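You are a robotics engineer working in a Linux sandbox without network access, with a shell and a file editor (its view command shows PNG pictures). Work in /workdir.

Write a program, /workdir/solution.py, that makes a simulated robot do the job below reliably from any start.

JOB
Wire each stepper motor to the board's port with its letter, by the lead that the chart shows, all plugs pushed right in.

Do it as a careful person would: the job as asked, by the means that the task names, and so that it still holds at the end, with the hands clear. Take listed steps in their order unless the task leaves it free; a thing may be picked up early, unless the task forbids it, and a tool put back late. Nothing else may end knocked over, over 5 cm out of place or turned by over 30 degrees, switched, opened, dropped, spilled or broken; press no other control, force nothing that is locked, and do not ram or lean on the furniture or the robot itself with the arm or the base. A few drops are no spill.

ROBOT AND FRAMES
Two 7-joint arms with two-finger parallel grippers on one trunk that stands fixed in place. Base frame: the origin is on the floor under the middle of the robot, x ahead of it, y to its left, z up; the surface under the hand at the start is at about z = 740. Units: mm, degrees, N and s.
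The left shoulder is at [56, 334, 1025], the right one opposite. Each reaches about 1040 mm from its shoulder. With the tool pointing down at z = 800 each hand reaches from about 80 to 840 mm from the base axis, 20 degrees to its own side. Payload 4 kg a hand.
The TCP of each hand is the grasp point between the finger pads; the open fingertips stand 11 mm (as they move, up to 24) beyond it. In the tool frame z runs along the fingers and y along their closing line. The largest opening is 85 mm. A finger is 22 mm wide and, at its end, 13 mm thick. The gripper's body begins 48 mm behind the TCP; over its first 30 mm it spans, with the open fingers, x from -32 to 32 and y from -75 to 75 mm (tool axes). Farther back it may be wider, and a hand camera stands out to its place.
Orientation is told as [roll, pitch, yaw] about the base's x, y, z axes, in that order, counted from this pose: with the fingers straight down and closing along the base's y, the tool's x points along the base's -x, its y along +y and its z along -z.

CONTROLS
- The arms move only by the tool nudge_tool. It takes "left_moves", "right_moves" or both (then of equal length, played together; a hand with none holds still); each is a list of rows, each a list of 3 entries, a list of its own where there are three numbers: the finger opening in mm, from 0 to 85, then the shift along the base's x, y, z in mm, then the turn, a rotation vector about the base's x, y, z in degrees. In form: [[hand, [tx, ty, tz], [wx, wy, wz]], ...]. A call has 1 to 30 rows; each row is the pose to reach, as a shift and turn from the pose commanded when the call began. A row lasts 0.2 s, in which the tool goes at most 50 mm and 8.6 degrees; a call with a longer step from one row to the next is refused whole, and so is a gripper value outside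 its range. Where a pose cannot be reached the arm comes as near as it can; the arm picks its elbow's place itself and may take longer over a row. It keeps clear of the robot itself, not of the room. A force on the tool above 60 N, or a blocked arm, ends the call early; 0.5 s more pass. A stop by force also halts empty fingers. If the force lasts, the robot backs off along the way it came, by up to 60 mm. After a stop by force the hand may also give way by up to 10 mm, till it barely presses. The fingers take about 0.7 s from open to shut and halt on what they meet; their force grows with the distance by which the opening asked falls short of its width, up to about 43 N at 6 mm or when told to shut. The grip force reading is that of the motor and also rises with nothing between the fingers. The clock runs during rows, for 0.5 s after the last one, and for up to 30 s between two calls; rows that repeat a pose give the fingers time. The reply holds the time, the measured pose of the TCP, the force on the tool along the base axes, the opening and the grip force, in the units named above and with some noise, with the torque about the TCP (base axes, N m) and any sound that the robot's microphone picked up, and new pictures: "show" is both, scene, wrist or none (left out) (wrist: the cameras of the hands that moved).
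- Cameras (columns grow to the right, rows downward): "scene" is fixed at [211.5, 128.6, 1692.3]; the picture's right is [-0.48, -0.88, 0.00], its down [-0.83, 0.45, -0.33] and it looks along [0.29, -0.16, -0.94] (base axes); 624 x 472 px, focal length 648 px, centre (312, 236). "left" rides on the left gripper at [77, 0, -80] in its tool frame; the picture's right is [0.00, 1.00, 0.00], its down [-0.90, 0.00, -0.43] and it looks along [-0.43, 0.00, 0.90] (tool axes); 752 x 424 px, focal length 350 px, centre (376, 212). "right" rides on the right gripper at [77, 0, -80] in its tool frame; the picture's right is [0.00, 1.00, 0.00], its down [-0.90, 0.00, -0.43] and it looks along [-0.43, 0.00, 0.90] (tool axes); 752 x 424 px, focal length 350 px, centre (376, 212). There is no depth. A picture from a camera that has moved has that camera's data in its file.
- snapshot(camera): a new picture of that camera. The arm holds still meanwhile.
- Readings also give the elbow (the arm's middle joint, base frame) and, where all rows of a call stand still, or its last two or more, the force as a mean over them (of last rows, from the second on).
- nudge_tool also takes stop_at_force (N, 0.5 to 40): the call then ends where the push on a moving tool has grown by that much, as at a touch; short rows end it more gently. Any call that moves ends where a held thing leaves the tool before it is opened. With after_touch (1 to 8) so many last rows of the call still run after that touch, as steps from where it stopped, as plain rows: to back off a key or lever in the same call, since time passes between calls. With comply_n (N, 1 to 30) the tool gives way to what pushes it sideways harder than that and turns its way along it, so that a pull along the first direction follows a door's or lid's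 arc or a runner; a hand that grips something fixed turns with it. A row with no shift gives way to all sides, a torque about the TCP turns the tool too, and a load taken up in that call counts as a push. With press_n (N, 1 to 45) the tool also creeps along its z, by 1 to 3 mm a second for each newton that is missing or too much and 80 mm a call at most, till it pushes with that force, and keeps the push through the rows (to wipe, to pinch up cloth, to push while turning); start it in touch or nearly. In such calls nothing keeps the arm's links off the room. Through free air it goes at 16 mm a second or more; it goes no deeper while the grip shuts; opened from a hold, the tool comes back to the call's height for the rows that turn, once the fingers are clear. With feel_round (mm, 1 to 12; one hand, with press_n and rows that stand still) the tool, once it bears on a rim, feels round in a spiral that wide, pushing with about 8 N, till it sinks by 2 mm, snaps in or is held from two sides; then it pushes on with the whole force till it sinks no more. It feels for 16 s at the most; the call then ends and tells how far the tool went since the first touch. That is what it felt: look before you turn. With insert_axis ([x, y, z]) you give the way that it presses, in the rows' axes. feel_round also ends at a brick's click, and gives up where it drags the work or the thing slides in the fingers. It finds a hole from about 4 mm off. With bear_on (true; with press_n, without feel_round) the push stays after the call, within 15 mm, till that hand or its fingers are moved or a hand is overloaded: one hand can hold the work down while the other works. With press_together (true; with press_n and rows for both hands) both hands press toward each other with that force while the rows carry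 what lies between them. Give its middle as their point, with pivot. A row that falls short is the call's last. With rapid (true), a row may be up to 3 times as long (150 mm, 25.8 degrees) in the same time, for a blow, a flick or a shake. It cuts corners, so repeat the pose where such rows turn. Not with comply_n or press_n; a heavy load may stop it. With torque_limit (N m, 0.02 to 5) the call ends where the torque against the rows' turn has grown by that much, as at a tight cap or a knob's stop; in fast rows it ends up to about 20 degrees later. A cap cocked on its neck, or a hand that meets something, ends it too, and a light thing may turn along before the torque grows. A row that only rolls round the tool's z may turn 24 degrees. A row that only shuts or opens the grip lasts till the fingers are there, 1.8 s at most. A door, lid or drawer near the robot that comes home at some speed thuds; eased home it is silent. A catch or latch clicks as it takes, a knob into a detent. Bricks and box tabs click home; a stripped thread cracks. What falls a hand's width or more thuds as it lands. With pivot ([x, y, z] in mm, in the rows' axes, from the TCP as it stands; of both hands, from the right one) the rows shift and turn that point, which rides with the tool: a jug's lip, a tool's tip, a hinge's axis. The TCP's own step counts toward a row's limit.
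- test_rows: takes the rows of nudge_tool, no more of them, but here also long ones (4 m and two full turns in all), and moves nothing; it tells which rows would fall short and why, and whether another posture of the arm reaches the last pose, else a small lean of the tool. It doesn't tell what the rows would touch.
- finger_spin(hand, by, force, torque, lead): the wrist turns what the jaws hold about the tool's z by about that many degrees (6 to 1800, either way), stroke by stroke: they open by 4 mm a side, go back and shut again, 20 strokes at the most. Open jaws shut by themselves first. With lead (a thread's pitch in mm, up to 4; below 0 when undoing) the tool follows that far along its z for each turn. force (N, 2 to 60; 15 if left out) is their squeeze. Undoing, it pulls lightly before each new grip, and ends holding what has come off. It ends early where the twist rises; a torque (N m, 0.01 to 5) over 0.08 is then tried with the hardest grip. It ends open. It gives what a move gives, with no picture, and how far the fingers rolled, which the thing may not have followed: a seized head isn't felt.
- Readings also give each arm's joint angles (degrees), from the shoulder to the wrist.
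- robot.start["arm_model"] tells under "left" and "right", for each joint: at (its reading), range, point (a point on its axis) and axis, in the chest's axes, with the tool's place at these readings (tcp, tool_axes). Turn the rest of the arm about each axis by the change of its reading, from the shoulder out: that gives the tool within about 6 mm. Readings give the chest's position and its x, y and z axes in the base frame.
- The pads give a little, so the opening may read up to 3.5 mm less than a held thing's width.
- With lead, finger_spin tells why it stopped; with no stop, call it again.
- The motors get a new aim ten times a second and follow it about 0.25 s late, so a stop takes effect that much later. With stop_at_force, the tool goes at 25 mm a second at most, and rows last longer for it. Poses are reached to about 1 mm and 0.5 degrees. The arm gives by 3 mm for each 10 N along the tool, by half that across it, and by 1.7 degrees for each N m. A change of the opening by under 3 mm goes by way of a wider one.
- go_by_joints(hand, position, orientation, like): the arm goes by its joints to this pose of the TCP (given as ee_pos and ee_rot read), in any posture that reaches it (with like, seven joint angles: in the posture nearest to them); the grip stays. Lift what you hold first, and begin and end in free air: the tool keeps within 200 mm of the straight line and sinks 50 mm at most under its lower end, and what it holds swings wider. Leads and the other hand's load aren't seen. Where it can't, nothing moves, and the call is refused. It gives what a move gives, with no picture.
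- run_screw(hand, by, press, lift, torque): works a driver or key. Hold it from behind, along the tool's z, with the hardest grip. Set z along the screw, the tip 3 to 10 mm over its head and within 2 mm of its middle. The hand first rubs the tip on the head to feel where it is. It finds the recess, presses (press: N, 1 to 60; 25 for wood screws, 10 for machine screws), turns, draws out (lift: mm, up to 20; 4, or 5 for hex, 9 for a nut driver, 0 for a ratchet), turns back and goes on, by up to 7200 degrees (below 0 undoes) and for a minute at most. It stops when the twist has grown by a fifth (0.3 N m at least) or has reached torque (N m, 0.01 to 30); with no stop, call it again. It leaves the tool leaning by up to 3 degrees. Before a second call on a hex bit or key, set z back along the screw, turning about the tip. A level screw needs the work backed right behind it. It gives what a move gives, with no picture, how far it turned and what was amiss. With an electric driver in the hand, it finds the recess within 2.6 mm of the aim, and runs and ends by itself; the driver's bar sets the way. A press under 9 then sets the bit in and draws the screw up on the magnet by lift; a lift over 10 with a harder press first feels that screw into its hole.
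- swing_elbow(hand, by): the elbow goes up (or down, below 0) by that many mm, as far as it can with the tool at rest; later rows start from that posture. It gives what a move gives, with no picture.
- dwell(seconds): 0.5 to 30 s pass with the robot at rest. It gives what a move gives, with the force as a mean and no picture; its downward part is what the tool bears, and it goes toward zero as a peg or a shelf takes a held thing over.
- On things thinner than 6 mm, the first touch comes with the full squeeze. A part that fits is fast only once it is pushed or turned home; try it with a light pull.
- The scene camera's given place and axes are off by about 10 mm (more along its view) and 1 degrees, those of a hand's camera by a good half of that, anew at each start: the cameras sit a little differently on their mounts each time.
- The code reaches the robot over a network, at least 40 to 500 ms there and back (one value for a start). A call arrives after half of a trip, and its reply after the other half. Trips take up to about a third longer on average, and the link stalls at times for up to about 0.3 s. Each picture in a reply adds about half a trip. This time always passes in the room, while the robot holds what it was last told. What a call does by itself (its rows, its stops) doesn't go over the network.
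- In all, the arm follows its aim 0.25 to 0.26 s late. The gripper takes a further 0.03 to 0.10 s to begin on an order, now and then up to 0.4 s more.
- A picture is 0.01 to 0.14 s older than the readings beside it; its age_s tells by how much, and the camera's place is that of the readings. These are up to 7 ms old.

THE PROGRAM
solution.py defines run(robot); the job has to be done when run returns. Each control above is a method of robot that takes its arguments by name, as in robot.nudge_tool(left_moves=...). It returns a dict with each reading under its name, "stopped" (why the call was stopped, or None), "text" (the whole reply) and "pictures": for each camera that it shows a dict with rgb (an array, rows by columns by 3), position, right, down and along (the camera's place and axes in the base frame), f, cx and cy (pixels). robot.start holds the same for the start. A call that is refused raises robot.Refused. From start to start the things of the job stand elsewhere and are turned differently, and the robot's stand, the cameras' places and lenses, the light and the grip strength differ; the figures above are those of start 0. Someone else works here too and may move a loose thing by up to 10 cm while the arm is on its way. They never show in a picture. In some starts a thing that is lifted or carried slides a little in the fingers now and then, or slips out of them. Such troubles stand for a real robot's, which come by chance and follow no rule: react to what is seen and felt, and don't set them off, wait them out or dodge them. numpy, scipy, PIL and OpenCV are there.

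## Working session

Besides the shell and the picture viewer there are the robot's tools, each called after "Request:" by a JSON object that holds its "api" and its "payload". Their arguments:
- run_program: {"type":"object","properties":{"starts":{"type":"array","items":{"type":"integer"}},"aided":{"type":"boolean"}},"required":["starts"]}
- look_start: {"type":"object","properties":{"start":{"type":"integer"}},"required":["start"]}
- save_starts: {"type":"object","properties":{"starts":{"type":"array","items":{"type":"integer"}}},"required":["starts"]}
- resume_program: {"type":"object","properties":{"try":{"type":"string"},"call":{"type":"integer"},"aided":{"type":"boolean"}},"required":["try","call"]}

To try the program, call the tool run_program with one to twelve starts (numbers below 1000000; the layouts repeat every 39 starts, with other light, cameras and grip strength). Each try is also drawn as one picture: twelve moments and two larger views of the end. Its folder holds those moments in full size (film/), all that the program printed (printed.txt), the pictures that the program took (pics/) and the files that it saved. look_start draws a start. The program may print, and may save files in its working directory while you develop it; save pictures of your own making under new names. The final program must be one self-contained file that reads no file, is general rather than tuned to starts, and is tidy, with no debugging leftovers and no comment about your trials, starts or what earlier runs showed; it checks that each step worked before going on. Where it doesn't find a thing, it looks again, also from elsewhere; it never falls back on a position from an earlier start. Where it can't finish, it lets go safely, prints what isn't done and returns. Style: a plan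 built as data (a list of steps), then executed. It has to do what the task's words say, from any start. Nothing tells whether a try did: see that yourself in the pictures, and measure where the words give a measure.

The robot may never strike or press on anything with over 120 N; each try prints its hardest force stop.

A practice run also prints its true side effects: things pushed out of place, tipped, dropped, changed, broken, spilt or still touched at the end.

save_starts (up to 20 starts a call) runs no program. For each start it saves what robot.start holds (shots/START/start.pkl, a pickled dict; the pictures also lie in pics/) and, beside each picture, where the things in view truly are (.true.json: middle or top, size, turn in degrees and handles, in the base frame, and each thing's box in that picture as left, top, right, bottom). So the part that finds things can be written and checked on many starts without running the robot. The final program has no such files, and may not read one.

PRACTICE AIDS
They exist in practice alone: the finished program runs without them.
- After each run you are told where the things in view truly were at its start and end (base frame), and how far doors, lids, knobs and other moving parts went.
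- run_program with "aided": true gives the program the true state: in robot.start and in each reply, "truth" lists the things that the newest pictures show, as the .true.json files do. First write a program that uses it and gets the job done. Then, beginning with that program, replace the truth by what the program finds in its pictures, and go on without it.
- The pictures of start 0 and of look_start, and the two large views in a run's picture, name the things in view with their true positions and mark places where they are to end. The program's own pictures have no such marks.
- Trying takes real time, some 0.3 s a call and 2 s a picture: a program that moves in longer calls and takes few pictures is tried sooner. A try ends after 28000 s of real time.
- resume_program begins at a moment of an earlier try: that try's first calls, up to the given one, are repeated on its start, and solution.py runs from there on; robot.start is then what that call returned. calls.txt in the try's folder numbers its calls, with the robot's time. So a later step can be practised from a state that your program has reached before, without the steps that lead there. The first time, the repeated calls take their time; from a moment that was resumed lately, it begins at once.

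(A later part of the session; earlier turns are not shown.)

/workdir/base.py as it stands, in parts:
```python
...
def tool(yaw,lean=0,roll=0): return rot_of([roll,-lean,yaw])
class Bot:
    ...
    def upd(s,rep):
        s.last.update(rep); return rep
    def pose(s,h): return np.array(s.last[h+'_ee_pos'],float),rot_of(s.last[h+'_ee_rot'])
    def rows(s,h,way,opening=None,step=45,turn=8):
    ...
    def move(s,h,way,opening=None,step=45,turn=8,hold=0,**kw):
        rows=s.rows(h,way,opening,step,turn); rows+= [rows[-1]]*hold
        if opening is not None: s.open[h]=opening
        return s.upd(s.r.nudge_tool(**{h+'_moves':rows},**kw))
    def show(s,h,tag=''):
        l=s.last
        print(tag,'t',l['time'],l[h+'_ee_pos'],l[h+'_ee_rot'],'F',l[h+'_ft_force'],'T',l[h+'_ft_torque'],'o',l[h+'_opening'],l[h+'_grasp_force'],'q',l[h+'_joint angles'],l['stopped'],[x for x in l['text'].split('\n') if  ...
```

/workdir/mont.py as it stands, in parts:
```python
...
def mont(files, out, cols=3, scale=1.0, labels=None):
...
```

```bash
cd /workdir
cat > exp_common.py <<'E'
O=np.array([574.54,122.32,740.]);a=np.radians(-44.95);u=np.array([np.cos(a),np.sin(a),0]);v=np.array([-np.sin(a),np.cos(a),0]);z=np.array([0,0,1.])
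W=lambda U,V,Z:O+U*u+V*v+Z*z
loc=lambda p:np.array([(p-O)@u,(p-O)@v,p[2]-740]).round(1)
def plugs(b,tag=''):
    print(tag,[(t['name'][0],loc(np.array(t['centre'],float)).tolist(),round(t['yaw']+90+45),t['tilt'],t['foot_top_z']) for t in b.last.get('truth',[]) if 'plug' in t['name'] and t['name'][0] in b.cols])
def st(b,h,tag):
    l=b.last;F=np.array(l.get(h+'_mean force',l[h+'_ft_force']));
    print(tag,loc(np.array(l[h+'_ee_pos'])).tolist(),l[h+'_ee_rot'],'F',np.round([F@u,F@v,F[2]],1).tolist(),'T',l[h+'_ft_torque'],'o',l[h+'_opening'],l[h+'_grasp_force'],l['stopped'] or '',[x for x in l['text'].split('\n') if not x.startswith(('left','right','time','chest','truth','stops'))])
def settle(b,h,p,R,**kw):
    b.move(h,[(p,R)],hold=2,**kw)
def pick(b,h,c,yaw,lean):
    R=tool(yaw,lean);d=np.array([np.cos(np.radians(yaw)),np.sin(np.radians(yaw)),0])
    tip=np.array([c[0],c[1],740+1.5+11*np.sin(np.radians(lean))])-2.5*d; p=tip-24.3*R[:,2]
    b.move(h,[(p+z*100,R),(p+z*25,R)],opening=28,hold=2,show='wrist');st(b,h,'hover')
    b.move(h,[(p,R)],step=10,hold=2);st(b,h,'down')
    b.move(h,[(p,R)],hold=3,opening=0,show='wrist');st(b,h,'shut')
    q,Q=b.pose(h)
    Rp=Rot.from_euler('z',yaw,degrees=True).as_matrix()
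    g=Q.T@(np.array([c[0],c[1],746.5])-q); g[1]=0
    return g
E
cat base.py exp_common.py > solution.py; cat >> solution.py <<'E'
def run(robot):
    b=Bot(robot); b.cols='y'
    b.move('right',[([350,-400,1080],tool(0))])
    h='left';lean=15
    b.move(h,[(W(-150,-130,200),tool(100,lean))])
    g=pick(b,h,(338,170),138,lean); print(g)
    R=tool(45.05,lean)
    at=lambda U,V,Z:W(U,V,Z)-R@g
    p,Q=b.pose(h)
    b.move(h,[(p+z*55,Q)],step=20,hold=1,show='both');st(b,h,'lift');plugs(b)
    b.move(h,[(at(-126,-80,60),R),(at(-125,-35,40),R)],step=25,hold=2,show='both');st(b,h,'pre');plugs(b)
    b.move(h,[(at(-125,-23,40),R)],step=10,hold=2,show='wrist');st(b,h,'pre');plugs(b)
    for k in range(13):
        b.upd(robot.nudge_tool(left_moves=[[0,(v*1.0).tolist(),[0,0,0]]]*3));st(b,h,'in%d'%k)
        F=np.array(b.last[h+'_ft_force'])
        if F@v<-30: break
    b.upd(robot.snapshot(camera='left')); plugs(b)
    for k in range(14):
        b.upd(robot.nudge_tool(left_moves=[[0,(-v*1.0).tolist(),[0,0,0]]]*3));st(b,h,'out%d'%k)
    b.move(h,[(at(-125,-23,40),R)],step=10,hold=2,show='wrist');st(b,h,'pre');plugs(b)
    b.move(h,[(at(-125,-5,40),R)],step=3,stop_at_force=25,show='wrist');st(b,h,'push');plugs(b)
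    p,Q=b.pose(h)
    b.move(h,[(p,Q)],opening=24,hold=2);st(b,h,'open')
    b.move(h,[(p+z*30-v*10,Q),(W(-50,-130,230),tool(45))],step=25,hold=1,show='both');st(b,h,'up');plugs(b)
E
```

```text
(no output)
```

Request:
{"api": "run_program", "payload": {"starts": [0], "aided": true}}

```text
start 0: the program ran to its end; ended at 75 s after 40 calls; force stops 0; side effects: none; picture: runs/006_start0/film.png
truly, at the start (base frame, mm): green motor lead middle [525.0, -69.0, 743.0]; green plug middle [421.0, 81.0, 746.0], turned 35.0 degrees; green plug middle [629.0, -219.0, 746.0], turned -145.0 degrees; red motor lead middle [574.0, -20.0, 743.0]; red plug middle [487.0, 140.0, 747.0], turned 30.0 degrees; red plug middle [659.0, -182.0, 746.0], turned -152.0 degrees; yellow motor lead middle [464.0, 40.0, 743.0]; yellow plug middle [338.0, 170.0, 746.0], turned 48.0 degrees; yellow plug middle [563.0, -112.0, 746.0], turned -154.0 degrees; blue motor lead middle [522.0, 89.0, 743.0]; blue plug middle [400.0, 224.0, 746.0], turned 42.0 degrees; blue plug middle [645.0, -46.0, 746.0], turned -138.0 degrees; wiring chart middle [746.0, 278.0, 873.0], turned -48.0 degrees
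truly, at the end (base frame, mm): green motor lead middle [524.0, -69.0, 743.0]; green plug middle [421.0, 81.0, 746.0], turned 34.0 degrees; green plug middle [629.0, -219.0, 746.0], turned -145.0 degrees; red motor lead middle [574.0, -20.0, 743.0]; red plug middle [487.0, 140.0, 747.0], turned 30.0 degrees; red plug middle [659.0, -182.0, 746.0], turned -152.0 degrees; yellow motor lead middle [482.0, 42.0, 753.0]; yellow plug middle [478.0, 202.0, 780.0], turned -45.0 degrees; yellow plug middle [571.0, -112.0, 746.0], turned -143.0 degrees; blue motor lead middle [522.0, 89.0, 743.0]; blue plug middle [400.0, 224.0, 746.0], turned 42.0 degrees; blue plug middle [645.0, -46.0, 746.0], turned -138.0 degrees; wiring chart middle [746.0, 278.0, 873.0], turned -48.0 degrees
.1, -14.4, 44.9] F [-1.0, -8.3, -2.2] T [-0.15, 0.16, 0.08] o 15.0 43.2  []
in12 [-124.9, -26.4, 61.4] [0.1, -14.2, 44.8] F [-0.4, -9.5, -3.9] T [-0.22, 0.22, 0.02] o 15.0 42.8  []
 [('y', [-125.3, -16.8, 40.0], 90, 89, [773.0, 787.0]), ('y', [165.9, -168.3, 6.0], -8, 90, [740.0, 753.0])]
out0 [-124.9, -26.4, 61.4] [0.1, -14.2, 44.8] F [-1.0, -8.8, -3.6] T [-0.21, 0.2, 0.02] o 15.0 43.1  []
out1 [-124.8, -26.4, 61.2] [0.1, -14.5, 44.9] F [-1.7, -7.0, -2.3] T [-0.13, 0.15, 0.06] o 15.0 43.1  []
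out2 [-124.8, -26.4, 61.2] [0.0, -14.6, 45.0] F [-0.8, -4.9, -2.6] T [-0.16, 0.14, 0.03] o 15.0 42.5  []
out3 [-124.8, -26.5, 61.1] [0.0, -14.7, 45.0] F [-0.5, -3.3, -3.2] T [-0.1, 0.1, 0.02] o 15.0 42.5  []
out4 [-124.8, -26.6, 61.1] [-0.1, -14.8, 45.0] F [0.3, -1.2, -3.6] T [-0.12, 0.09, 0.01] o 15.0 42.7  []
out5 [-124.8, -26.6, 61.1] [0.0, -14.8, 45.0] F [0.2, 1.9, -6.1] T [-0.09, 0.09, -0.01] o 15.0 43.0  []
out6 [-124.8, -26.6, 61.1] [0.0, -14.8, 45.0] F [-0.5, 2.6, -5.8] T [-0.11, 0.11, 0.03] o 15.0 42.8  []
out7 [-124.8, -26.6, 61.1] [0.0, -14.9, 45.1] F [-0.4, 3.5, -5.8] T [-0.06, 0.08, 0.0] o 15.0 43.2  []
out8 [-124.7, -30.0, 61.6] [-0.1, -14.7, 45.0] F [-0.1, 0.8, -5.9] T [-0.13, 0.1, 0.0] o 15.0 43.1  []
out9 [-124.7, -30.6, 61.6] [0.0, -14.7, 45.0] F [-0.2, 0.6, -6.1] T [-0.12, 0.13, 0.01] o 15.0 42.5  []
out10 [-125.5, -31.9, 63.7] [-0.1, -15.0, 45.0] F [-0.2, -0.2, -0.1] T [0.0, 0.02, 0.03] o 15.0 43.0  []
out11 [-125.2, -32.9, 63.3] [0.0, -15.0, 45.0] F [0.1, -0.1, -0.1] T [-0.01, 0.02, -0.01] o 15.0 42.9  []
out12 [-124.8, -33.8, 63.2] [0.0, -15.0, 45.0] F [0.1, 0.0, -0.0] T [-0.01, 0.02, 0.0] o 15.0 42.5  []
out13 [-124.8, -33.8, 63.2] [0.0, -15.0, 45.0] F [0.2, -0.0, -0.2] T [-0.01, -0.04, -0.01] o 15.0 42.5  []
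pre [-125.1, -32.9, 61.1] [0.0, -15.0, 45.0] F [0.2, 0.1, 0.3] T [0.03, -0.01, -0.01] o 15.0 42.7  []
 [('y', [-124.6, -23.1, 40.0], 90, 90, [774.0, 787.0]), ('y', [165.9, -168.3, 6.0], -8, 90, [740.0, 753.0])]
push [-124.6, -22.1, 61.4] [0.1, -14.5, 44.7] F [0.2, 0.1, 0.3] T [-0.04, 0.11, 0.05] o 15.0 42.4  ['heard: snap']
 [('y', [-124.6, -11.8, 40.0], 90, 90, [773.0, 787.0]), ('y', [163.0, -168.3, 6.0], -8, 90, [740.0, 753.0])]
open [-124.6, -22.0, 61.4] [0.0, -14.5, 44.6] F [0.2, -0.1, -0.1] T [-0.01, -0.01, 0.04] o 23.8 0.0  []
up [-51.5, -124.2, 228.8] [-0.1, -0.7, 45.3] F [0.2, -0.1, -0.1] T [0.0, -0.01, 0.02] o 23.8 0.0  []
 [('y', [-124.6, -11.8, 40.0], 90, 90, [773.0, 787.0]), ('y', [163.0, -168.3, 6.0], -8, 90, [740.0, 753.0])]
```

```bash
cd /workdir; d=$(ls -d runs/* | tail -1); echo $d; cut -c1-220 $d/printed.txt | head -32; python3 -c "
from mont import *
import glob
f=sorted(glob.glob('$d/pics/*.png'))[3:]
f=[x for x in f if 'left' in x]+[x for x in f if 'scene' in x]
mont(f,'v/a.png',3,0.8,[x[-13:] for x in f])
"
```

```text
runs/006_start0
hover [-194.3, -134.5, 53.5] [0.0, -14.7, 138.1] F [0.5, 0.0, -0.8] T [-0.02, -0.03, 0.0] o 27.9 0.1  []
down [-191.3, -132.9, 27.5] [0.1, -14.8, 138.1] F [-0.0, -0.2, -0.1] T [-0.04, 0.01, 0.0] o 27.9 0.1  []
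shut [-191.5, -133.0, 27.5] [0.1, -15.2, 138.1] F [0.5, 0.4, 2.2] T [-0.01, -0.07, 0.01] o 15.0 42.9  []
[-3.71098899  0.         22.76921995]
lift [-193.1, -133.6, 83.7] [0.2, -15.3, 138.1] F [0.5, 0.4, 2.2] T [-0.01, 0.02, 0.0] o 15.0 42.7  []
 [('y', [-203.2, -134.1, 63.0], 183, 91, [796.0, 809.0]), ('y', [150.3, -171.2, 6.0], -14, 90, [740.0, 753.0])]
pre [-124.6, -41.2, 57.0] [-0.2, -14.9, 45.1] F [0.4, 0.1, -0.5] T [0.02, 0.01, 0.0] o 15.1 43.0  []
 [('y', [-124.6, -31.6, 36.0], 90, 90, [769.0, 782.0]), ('y', [172.9, -169.8, 6.0], -7, 90, [740.0, 753.0])]
pre [-124.7, -34.1, 61.7] [-0.2, -14.9, 45.1] F [0.0, 0.2, 0.2] T [0.01, -0.01, 0.04] o 15.1 42.9  []
 [('y', [-124.6, -24.5, 40.0], 90, 90, [774.0, 787.0]), ('y', [169.4, -169.0, 6.0], -7, 90, [740.0, 753.0])]
in0 [-125.0, -33.2, 61.4] [-0.2, -14.9, 45.1] F [-0.1, -0.3, -0.1] T [-0.02, -0.04, 0.01] o 15.1 42.8  []
in1 [-125.2, -32.3, 61.4] [-0.2, -14.9, 45.1] F [-0.1, -0.1, -0.3] T [-0.01, -0.01, 0.04] o 15.1 42.8  []
in2 [-124.5, -31.2, 61.6] [-0.2, -14.9, 45.1] F [-0.3, -0.0, -0.1] T [0.01, -0.02, 0.01] o 15.1 43.2  []
in3 [-124.4, -31.2, 61.6] [-0.2, -14.9, 45.1] F [-0.1, -0.3, 0.0] T [-0.01, -0.02, 0.02] o 15.1 43.2  []
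in4 [-124.8, -30.4, 61.4] [-0.2, -14.6, 45.1] F [0.3, -1.3, -3.2] T [-0.08, 0.09, 0.01] o 15.1 42.8  []
in5 [-125.0, -28.7, 61.4] [-0.2, -14.6, 45.1] F [0.7, -2.6, -3.5] T [-0.13, 0.12, 0.03] o 15.0 43.3  []
in6 [-124.9, -28.4, 61.4] [0.0, -14.5, 45.0] F [0.3, -3.8, -5.5] T [-0.17, 0.15, -0.02] o 15.0 42.7  []
in7 [-124.9, -28.2, 61.4] [0.0, -14.6, 45.0] F [-0.6, -4.8, -3.3] T [-0.14, 0.14, 0.0] o 15.0 42.9  []
in8 [-125.0, -28.0, 61.5] [0.0, -14.4, 44.9] F [-0.3, -5.9, -4.7] T [-0.18, 0.18, -0.02] o 15.0 42.9  []
in9 [-124.9, -27.2, 61.2] [-0.1, -14.4, 44.9] F [-0.2, -6.9, -3.0] T [-0.16, 0.13, -0.01] o 15.0 43.2  []
in10 [-125.0, -27.0, 61.3] [-0.1, -14.4, 44.9] F [0.0, -7.0, -2.7] T [-0.16, 0.15, 0.0] o 15.0 42.9  []
in11 [-124.8, -26.7, 61.3] [0.1, -14.4, 44.9] F [-1.0, -8.3, -2.2] T [-0.15, 0.16, 0.08] o 15.0 43.2  []
in12 [-124.9, -26.4, 61.4] [0.1, -14.2, 44.8] F [-0.4, -9.5, -3.9] T [-0.22, 0.22, 0.02] o 15.0 42.8  []
 [('y', [-125.3, -16.8, 40.0], 90, 89, [773.0, 787.0]), ('y', [165.9, -168.3, 6.0], -8, 90, [740.0, 753.0])]
out0 [-124.9, -26.4, 61.4] [0.1, -14.2, 44.8] F [-1.0, -8.8, -3.6] T [-0.21, 0.2, 0.02] o 15.0 43.1  []
out1 [-124.8, -26.4, 61.2] [0.1, -14.5, 44.9] F [-1.7, -7.0, -2.3] T [-0.13, 0.15, 0.06] o 15.0 43.1  []
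out2 [-124.8, -26.4, 61.2] [0.0, -14.6, 45.0] F [-0.8, -4.9, -2.6] T [-0.16, 0.14, 0.03] o 15.0 42.5  []
out3 [-124.8, -26.5, 61.1] [0.0, -14.7, 45.0] F [-0.5, -3.3, -3.2] T [-0.1, 0.1, 0.02] o 15.0 42.5  []
out4 [-124.8, -26.6, 61.1] [-0.1, -14.8, 45.0] F [0.3, -1.2, -3.6] T [-0.12, 0.09, 0.01] o 15.0 42.7  []
out5 [-124.8, -26.6, 61.1] [0.0, -14.8, 45.0] F [0.2, 1.9, -6.1] T [-0.09, 0.09, -0.01] o 15.0 43.0  []
out6 [-124.8, -26.6, 61.1] [0.0, -14.8, 45.0] F [-0.5, 2.6, -5.8] T [-0.11, 0.11, 0.03] o 15.0 42.8  []
out7 [-124.8, -26.6, 61.1] [0.0, -14.9, 45.1] F [-0.4, 3.5, -5.8] T [-0.06, 0.08, 0.0] o 15.0 43.2  []
```

View /workdir/v/a.png

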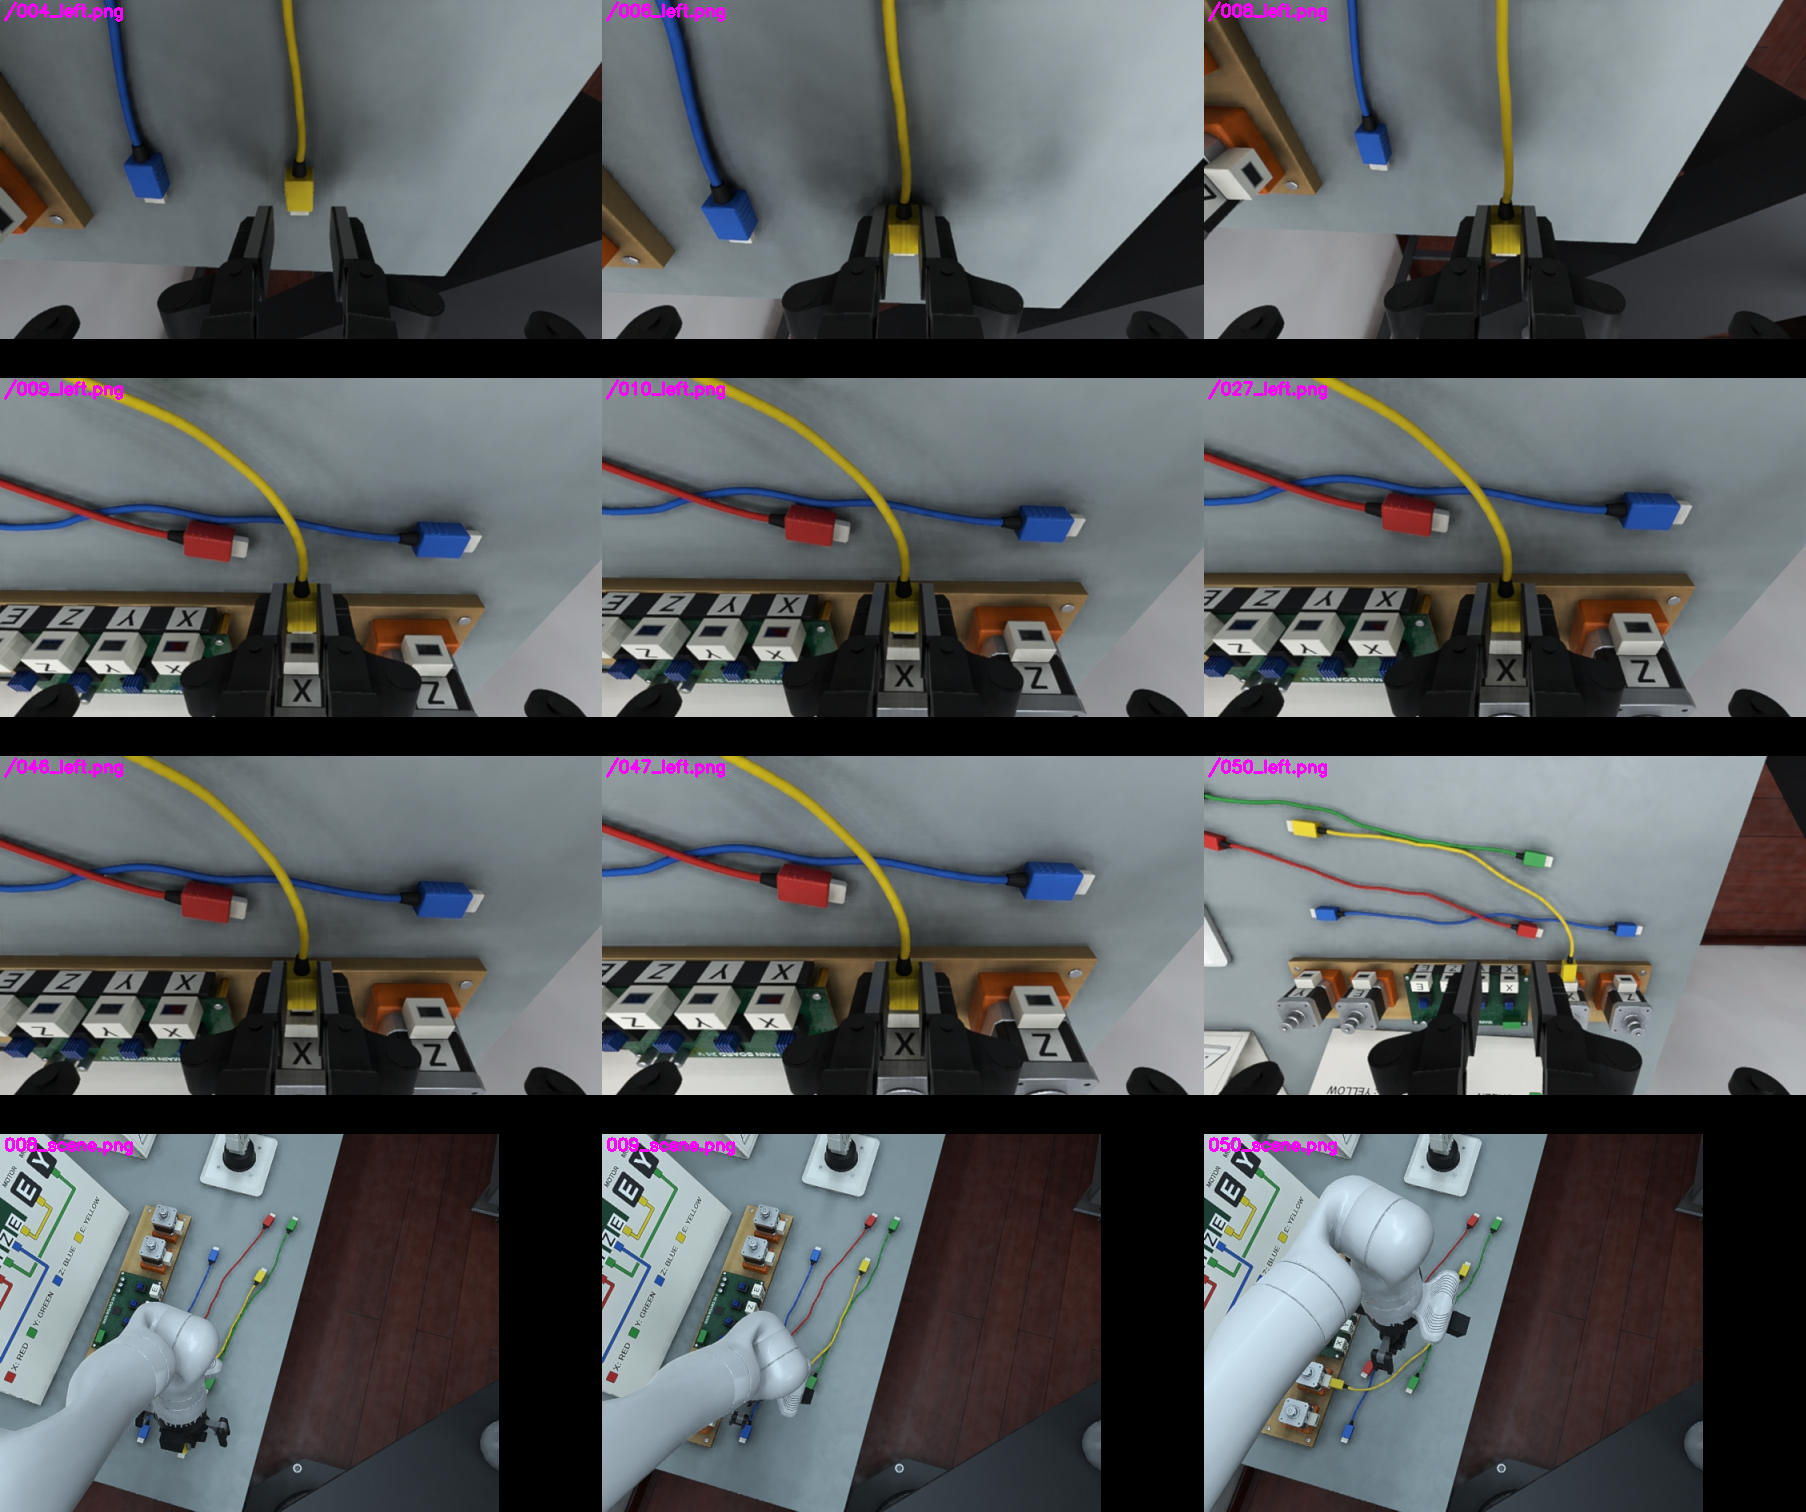

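```bash
cd /workdir
cat base.py exp_common.py > solution.py; cat >> solution.py <<'E'
def run(robot):
    b=Bot(robot); b.cols='y'
    b.move('right',[([350,-400,1080],tool(0))])
    h='left';lean=15
    b.move(h,[(W(-150,-130,200),tool(100,lean))])
    R=tool(138,lean);d=np.array([np.cos(np.radians(138)),np.sin(np.radians(138)),0])
    tip=np.array([338,170,740+1.5+11*np.sin(np.radians(lean))])-2.5*d; p=tip-24.3*R[:,2]
    b.move(h,[(p+z*100,R),(p+z*25,R)],opening=28,hold=2)
    b.move(h,[(p,R)],step=10,hold=2)
    b.move(h,[(p,R)],hold=3,opening=0)
    q,Q=b.pose(h); g=Q.T@(np.array([338,170,746.5])-q); g[1]=0
    R=tool(45.05,lean)
    at=lambda U,V,Z:W(U,V,Z)-R@g
    p,Q=b.pose(h)
    b.move(h,[(p+z*45,Q),(at(-126,-80,50),R),(at(-125,-45,40),R)],step=25,hold=1)
    def plug(): 
        q,Q=b.pose(h); return loc(q+Q@g)
    def line(du,dz):
        b.move(h,[(at(-125+du,-42,40+dz),R)],step=10)
        for V in (-34,-28,-23): b.move(h,[(at(-125+du,V,40+dz),R)],step=10)
    for du,dz in [(1.0,0),(1.6,0),(2.3,0),(0,1.0),(0,1.6),(0,-1.0),(0,-1.7)]:
        line(du,dz); a=plug()
        b.move(h,[(b.pose(h)[0]+v*9,b.pose(h)[1])],step=2,stop_at_force=7)
        print('off',du,dz,'from',a,'to',plug(),b.last['stopped'],b.last[h+'_ft_force'])
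    line(2.5,-1.5); a=plug()
    b.move(h,[(b.pose(h)[0]+v*9,b.pose(h)[1])],step=2,stop_at_force=4); print(plug())
    r=b.upd(robot.nudge_tool(left_moves=[[0,[0,0,0],[0,0,0]]]*3,press_n=18,feel_round=4,insert_axis=v.tolist(),show='wrist')); st(b,h,'feel'); print(plug(),r['time']); plugs(b)
    for k in range(12):
        b.upd(robot.nudge_tool(left_moves=[[0,(v*1.0).tolist(),[0,0,0]]]*3));st(b,h,'in%d'%k)
        F=np.array(b.last[h+'_ft_force'])
        if F@v<-25: break
    for f in (4,8,12,18,25):
        b.move(h,[(b.pose(h)[0]-v*14,b.pose(h)[1])],step=2,stop_at_force=f); b.last.pop(h+'_mean force',0); st(b,h,'pull%d'%f); print(plug())
        if plug()[1]<-17: break
    b.move(h,[(at(-125,-50,40),R),(at(-150,-110,12),tool(80,lean))],step=20)
    b.move(h,[b.pose(h)],opening=30,hold=1)
    b.move(h,[(W(-150,-110,300),tool(45))],opening=30)
    b.move(h,[([350,400,1080],tool(0))])
    for h,y in (('left',400),('right',-400)):
        t=b.last['time']
        b.upd(robot.go_by_joints(hand=h,position=[350,y,1080],orientation=[0,0,0],like=[0,40,-50,90,-150,-70,0])); b.show(h); print(b.last['time']-t)
        for rx,ry,ya in [(565,-20,-45),(610,160,-45),(490,-267,-90)]:
            a=np.radians(ya);uu=np.array([np.cos(a),np.sin(a),0]);vv=np.array([-np.sin(a),np.cos(a),0]);WW=lambda U,V,Z:np.array([rx,ry,740.])+U*uu+V*vv+Z*z
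            for U,V,th,S in [(-250,-220,180,-195),(-240,-55,180,-125),(-60,-200,180,-18),(-100,-100,180,54),(100,-220,0,-54),(120,-55,0,18),(280,-60,0,125),(300,-200,0,195)]:
                out=[]
                for lean in (0,15):
                    R1=tool(ya+th,lean);R2=tool(ya+90,lean)
                    way=[(WW(U,V,200),tool(ya+90,lean)),(WW(U,V,130),R1),(WW(U,V,27),R1),(WW(U,V,80),R1),(WW(S,-80,80),R2),(WW(S,-18,61),R2)]
                    t=robot.test_rows(**{h+'_moves':b.rows(h,way,step=600,turn=100)})['text']
                    out.append('ok' if 'every' in t else t[t.find(':')+2:][:75])
                print(h,rx,ry,(U,V,S),out)
E
```

```text
(no output)
```

Request:
{"api": "run_program", "payload": {"starts": [0], "aided": true}}

```text
start 0: the program ran to its end; ended at 183 s after 163 calls; force stops 0; side effects: none; picture: runs/007_start0/film.png
truly, at the start (base frame, mm): green motor lead middle [525.0, -69.0, 743.0]; green plug middle [421.0, 81.0, 746.0], turned 35.0 degrees; green plug middle [629.0, -219.0, 746.0], turned -145.0 degrees; red motor lead middle [574.0, -20.0, 743.0]; red plug middle [487.0, 140.0, 747.0], turned 30.0 degrees; red plug middle [659.0, -182.0, 746.0], turned -152.0 degrees; yellow motor lead middle [464.0, 40.0, 743.0]; yellow plug middle [338.0, 170.0, 746.0], turned 48.0 degrees; yellow plug middle [563.0, -112.0, 746.0], turned -154.0 degrees; blue motor lead middle [522.0, 89.0, 743.0]; blue plug middle [400.0, 224.0, 746.0], turned 42.0 degrees; blue plug middle [645.0, -46.0, 746.0], turned -138.0 degrees; wiring chart middle [746.0, 278.0, 873.0], turned -48.0 degrees
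truly, at the end (base frame, mm): green motor lead middle [520.0, -72.0, 743.0]; green plug middle [420.0, 81.0, 746.0], turned 26.0 degrees; green plug middle [629.0, -219.0, 746.0], turned -145.0 degrees; red motor lead middle [574.0, -20.0, 743.0]; red plug middle [487.0, 140.0, 747.0], turned 30.0 degrees; red plug middle [659.0, -182.0, 746.0], turned -152.0 degrees; yellow motor lead middle [453.0, 1.0, 744.0]; yellow plug middle [376.0, 160.0, 746.0], turned 4.0 degrees; yellow plug middle [585.0, -120.0, 747.0], turned -129.0 degrees; blue motor lead middle [522.0, 89.0, 743.0]; blue plug middle [400.0, 224.0, 746.0], turned 42.0 degrees; blue plug middle [645.0, -46.0, 746.0], turned -138.0 degrees
m would meet the other arm; short by 39.0 mm and 21.', 'row 5, 6 (row 5: the arm would meet the other arm; short by 134.0 mm and 78']
left 490 -267 (100, -220, -54) ['row 2, 3, 4, 5, 6 (row 2: the arm would meet the other arm; short by 55.0 m', 'row 2 (row 2: joint 4 at its end (1 is at the shoulder); short by 6.0 mm an']
left 490 -267 (120, -55, 18) ['row 2, 3, 4, 5, 6, 7 (row 2: joint 4 at its end (1 is at the shoulder); sho', 'row 2, 3, 4, 5, 6, 7 (row 2: the arm would meet the other arm; short by 92.']
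left 490 -267 (280, -60, 125) ['row 2, 3, 4, 5, 6, 7 (row 2: joint 4 at its end (1 is at the shoulder); sho', 'row 2, 3, 4, 5, 6, 7 (row 2: joint 4 at its end (1 is at the shoulder); sho']
left 490 -267 (300, -200, 195) ['row 2, 3, 4, 5, 6, 7 (row 2: the arm would meet the other arm; short by 259', 'row 2, 3, 4, 5, 6, 7 (row 2: the arm would meet the other arm; short by 249']
 t 162.8 [350.0, -400.4, 1080.1] [-0.3, -0.1, 0.3] F [0.1, 0.6, -0.3] T [0.0, 0.0, 0.02] o 85.1 0.0 q [-62.8, 56.6, -127.5, 100.8, -133.5, -113.5, -58.6] None []
36.80000000000001
right 565 -20 (-250, -220, -195) ['ok', 'ok']
right 565 -20 (-240, -55, -125) ['ok', 'ok']
right 565 -20 (-60, -200, -18) ['ok', 'ok']
right 565 -20 (-100, -100, 54) ['ok', 'ok']
right 565 -20 (100, -220, -54) ['ok', 'ok']
right 565 -20 (120, -55, 18) ['ok', 'ok']
right 565 -20 (280, -60, 125) ['ok', 'ok']
right 565 -20 (300, -200, 195) ['ok', 'ok']
right 610 160 (-250, -220, -195) ['ok', 'ok']
right 610 160 (-240, -55, -125) ['row 2, 3, 4, 5, 6 (row 2: joint 4 at its end (1 is at the shoulder); short ', 'ok']
right 610 160 (-60, -200, -18) ['ok', 'ok']
right 610 160 (-100, -100, 54) ['ok', 'ok']
right 610 160 (100, -220, -54) ['ok', 'ok']
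right 610 160 (120, -55, 18) ['ok', 'ok']
right 610 160 (280, -60, 125) ['row 1, 2, 3, 4, 5, 6 (row 1: joint 4 at its end (1 is at the shoulder); sho', 'ok']
right 610 160 (300, -200, 195) ['row 6 (row 6: joint 4 at its end (1 is at the shoulder); short by 31.0 mm a', 'ok']
right 490 -267 (-250, -220, -195) ['ok', 'ok']
right 490 -267 (-240, -55, -125) ['ok', 'ok']
right 490 -267 (-60, -200, -18) ['ok', 'ok']
right 490 -267 (-100, -100, 54) ['ok', 'ok']
right 490 -267 (100, -220, -54) ['row 3, 4 (row 3: joint 4 at its end (1 is at the shoulder); short by 47.0 m', 'row 3, 4 (row 3: joint 4, 7 at its end (1 is at the shoulder); short by 58.']
right 490 -267 (120, -55, 18) ['ok', 'ok']
right 490 -267 (280, -60, 125) ['ok', 'ok']
right 490 -267 (300, -200, 195) ['ok', 'ok']
```

```bash
cd /workdir; d=$(ls -d runs/* | tail -1); echo $d; cut -c1-330 $d/printed.txt | head -56
```

```text
runs/007_start0
off 1.0 0 from [-124.   -24.3   39.3] to [-124.2  -21.5   40.1] stopped in row 4 (left hand): the force on the tool changed by as much as was asked; the commanded pose now lies on the row's line, as far along as the tool got [0.6, -0.7, 0.8]
off 1.6 0 from [-123.9  -22.7   40. ] to [-124.2  -19.7   40.3] stopped in row 5 (left hand): the force on the tool changed by as much as was asked; the commanded pose now lies on the row's line, as far along as the tool got [-1.3, -0.7, -0.3]
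off 2.3 0 from [-123.1  -23.2   40.2] to [-122.4  -21.1   40.7] stopped in row 5 (left hand): the force on the tool changed by as much as was asked; the commanded pose now lies on the row's line, as far along as the tool got [-1.4, -0.4, -0.3]
off 0 1.0 from [-125.2  -23.    40.9] to [-125.   -18.3   40.4] stopped in row 5 (left hand): the force on the tool changed by as much as was asked; the commanded pose now lies on the row's line, as far along as the tool got [-0.4, -0.3, -3.2]
off 0 1.6 from [-124.8  -23.2   41.2] to [-124.7  -18.6   40.3] None [-5.6, -3.6, 0.3]
off 0 -1.0 from [-125.5  -22.6   38.4] to [-124.1  -21.3   40.1] stopped in row 2 (left hand): the force on the tool changed by as much as was asked; the commanded pose now lies on the row's line, as far along as the tool got [0.2, 0.6, 2.9]
off 0 -1.7 from [-125.1  -23.5   38.2] to [-125.7  -21.2   38.3] stopped in row 5 (left hand): the force on the tool changed by as much as was asked; the commanded pose now lies on the row's line, as far along as the tool got [-0.6, -0.7, -0.6]
[-122.9  -21.    36.6]
feel [-123.6, -21.5, 61.4] [2.3, -12.9, 44.6] F [-1.1, -8.4, 0.4] T [-0.01, 0.02, 0.0] o 14.9 43.5 stopped in row 3 (left hand): it sank and bears again, or is held from two sides; the commanded pose is now the measured one ['the left tool went since the first touch: [5.0, 7.0, 4.0]', 'heard: snap', 'stopped in row 3 (left hand)
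[-124.4  -13.1   40.6] 78.5
 [('y', [-124.6, -11.8, 40.0], 90, 89, [773.0, 788.0]), ('y', [162.3, -167.6, 6.0], -7, 90, [740.0, 753.0])]
in0 [-123.6, -21.5, 61.4] [2.3, -12.8, 44.6] F [0.4, -2.2, -0.2] T [-0.03, -0.02, 0.01] o 14.9 42.8  []
in1 [-123.6, -21.5, 61.4] [2.3, -12.8, 44.6] F [-0.2, -2.4, -0.1] T [-0.04, -0.02, 0.03] o 14.9 43.0  []
in2 [-123.6, -21.4, 61.4] [2.2, -12.7, 44.5] F [0.2, -5.5, 2.1] T [-0.02, 0.01, 0.03] o 14.9 42.0  []
in3 [-123.6, -21.4, 61.5] [2.3, -12.5, 44.5] F [-0.7, -7.4, 0.5] T [-0.05, 0.05, 0.05] o 14.9 42.6  []
in4 [-123.6, -21.3, 61.6] [2.3, -12.4, 44.4] F [-0.5, -8.7, 0.6] T [-0.1, 0.09, 0.03] o 14.9 42.3  []
in5 [-123.6, -21.3, 61.6] [2.3, -12.4, 44.4] F [-0.6, -8.8, 0.8] T [-0.09, 0.14, 0.01] o 14.9 42.6  []
in6 [-123.6, -21.3, 61.6] [2.4, -12.3, 44.4] F [-1.5, -10.7, 1.2] T [-0.06, 0.12, 0.07] o 14.9 42.6  []
in7 [-123.6, -21.3, 61.6] [2.4, -12.2, 44.3] F [-2.0, -13.9, 3.6] T [-0.08, 0.11, 0.07] o 14.9 42.8  []
in8 [-123.6, -21.2, 61.7] [2.5, -12.1, 44.3] F [-3.2, -16.1, 4.0] T [-0.06, 0.13, 0.12] o 14.9 42.9  []
in9 [-123.6, -21.1, 61.8] [2.5, -11.9, 44.3] F [-2.3, -17.1, 2.2] T [-0.15, 0.15, 0.1] o 14.9 43.3  []
in10 [-123.7, -21.1, 61.8] [2.3, -11.8, 44.2] F [-0.7, -17.9, 1.7] T [-0.23, 0.16, 0.08] o 14.9 42.9  []
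in11 [-123.6, -21.0, 61.8] [2.4, -11.7, 44.2] F [-1.5, -20.1, 2.4] T [-0.18, 0.25, 0.15] o 14.9 43.1  []
pull4 [-123.5, -21.6, 61.2] [2.4, -13.1, 44.7] F [-0.4, 3.3, -0.5] T [0.05, -0.05, -0.01] o 14.9 42.7  []
[-124.4  -13.1   40.4]
pull8 [-124.6, -36.6, 61.9] [2.3, -12.8, 44.6] F [-0.3, 0.0, -0.6] T [0.02, -0.01, -0.02] o 14.9 42.2  ['heard: pop']
[-125.4  -28.2   41.1]
 t 126.0 [350.7, 399.9, 1080.0] [0.1, -0.1, 0.2] F [0.6, 0.1, 0.0] T [-0.02, -0.01, 0.01] o 29.8 0.1 q [-62.9, 56.5, -127.2, 100.6, -133.6, -113.3, -58.8] None []
14.599999999999994
left 565 -20 (-250, -220, -195) ['row 2, 3, 4, 5 (row 2: joint 5, 7 at its end (1 is at the shoulder); short ', 'row 2, 3, 4, 5 (row 2: joint 5, 7 at its end (1 is at the shoulder); short ']
left 565 -20 (-240, -55, -125) ['ok', 'row 3, 4 (row 3: joint 5, 7 at its end (1 is at the shoulder); short by 91.']
left 565 -20 (-60, -200, -18) ['row 2, 3, 4, 5 (row 2: joint 5, 7 at its end (1 is at the shoulder); short ', 'row 2, 3, 4, 5 (row 2: joint 5, 7 at its end (1 is at the shoulder); short ']
left 565 -20 (-100, -100, 54) ['row 2, 3, 4 (row 2: joint 5, 7 at its end (1 is at the shoulder); short by ', 'row 2, 3, 4 (row 2: joint 5, 7 at its end (1 is at the shoulder); short by ']
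left 565 -20 (100, -220, -54) ['row 2, 3 (row 2: joint 4 at its end (1 is at the shoulder); short by 12.0 m', 'row 2, 3 (row 2: joint 4 at its end (1 is at the shoulder); short by 24.0 m']
left 565 -20 (120, -55, 18) ['row 2, 3 (row 2: joint 4 at its end (1 is at the shoulder); short by 29.0 m', 'row 2, 3 (row 2: joint 4 at its end (1 is at the shoulder); short by 20.0 m']
left 565 -20 (280, -60, 125) ['row 2, 3, 4, 5, 6, 7 (row 2: joint 4 at its end (1 is at the shoulder); sho', 'row 2, 3, 4, 5, 6 (row 2: joint 4 at its end (1 is at the shoulder); short ']
left 565 -20 (300, -200, 195) ['row 2, 3, 4, 5, 6, 7 (row 2: joint 4 at its end (1 is at the shoulder); sho', 'row 2, 3, 4, 5, 6, 7 (row 2: joint 4 at its end (1 is at the shoulder); sho']
left 610 160 (-250, -220, -195) ['ok', 'ok']
left 610 160 (-240, -55, -125) ['ok', 'ok']
left 610 160 (-60, -200, -18) ['ok', 'ok']
left 610 160 (-100, -100, 54) ['ok', 'ok']
left 610 160 (100, -220, -54) ['ok', 'ok']
left 610 160 (120, -55, 18) ['ok', 'ok']
left 610 160 (280, -60, 125) ['row 2, 3, 4, 5, 6 (row 2: joint 4 at its end (1 is at the shoulder); short ', 'row 2, 3, 4, 5 (row 2: joint 4 at its end (1 is at the shoulder); short by ']
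left 610 160 (300, -200, 195) ['row 2, 3, 4, 5, 6, 7 (row 2: joint 4 at its end (1 is at the shoulder); sho', 'row 2, 3, 4 (row 2: joint 4 at its end (1 is at the shoulder); short by 115']
left 490 -267 (-250, -220, -195) ['ok', 'ok']
left 490 -267 (-240, -55, -125) ['ok', 'ok']
left 490 -267 (-60, -200, -18) ['ok', 'ok']
left 490 -267 (-100, -100, 54) ['row 5, 6 (row 5: the arm would meet the other arm; short by 39.0 mm and 21.', 'row 5, 6 (row 5: the arm would meet the other arm; short by 134.0 mm and 78']
left 490 -267 (100, -220, -54) ['row 2, 3, 4, 5, 6 (row 2: the arm would meet the other arm; short by 55.0 m', 'row 2 (row 2: joint 4 at its end (1 is at the shoulder); short by 6.0 mm an']
left 490 -267 (120, -55, 18) ['row 2, 3, 4, 5, 6, 7 (row 2: joint 4 at its end (1 is at the shoulder); sho', 'row 2, 3, 4, 5, 6, 7 (row 2: the arm would meet the other arm; short by 92.']
left 490 -267 (280, -60, 125) ['row 2, 3, 4, 5, 6, 7 (row 2: joint 4 at its end (1 is at the shoulder); sho', 'row 2, 3, 4, 5, 6, 7 (row 2: joint 4 at its end (1 is at the shoulder); sho']
left 490 -267 (300, -200, 195) ['row 2, 3, 4, 5, 6, 7 (row 2: the arm would meet the other arm; short by 259', 'row 2, 3, 4, 5, 6, 7 (row 2: the arm would meet the other arm; short by 249']
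 t 162.8 [350.0, -400.4, 1080.1] [-0.3, -0.1, 0.3] F [0.1, 0.6, -0.3] T [0.0, 0.0, 0.02] o 85.1 0.0 q [-62.8, 56.6, -127.5, 100.8, -133.5, -113.5, -58.6] None []
36.80000000000001
right 565 -20 (-250, -220, -195) ['ok', 'ok']
```

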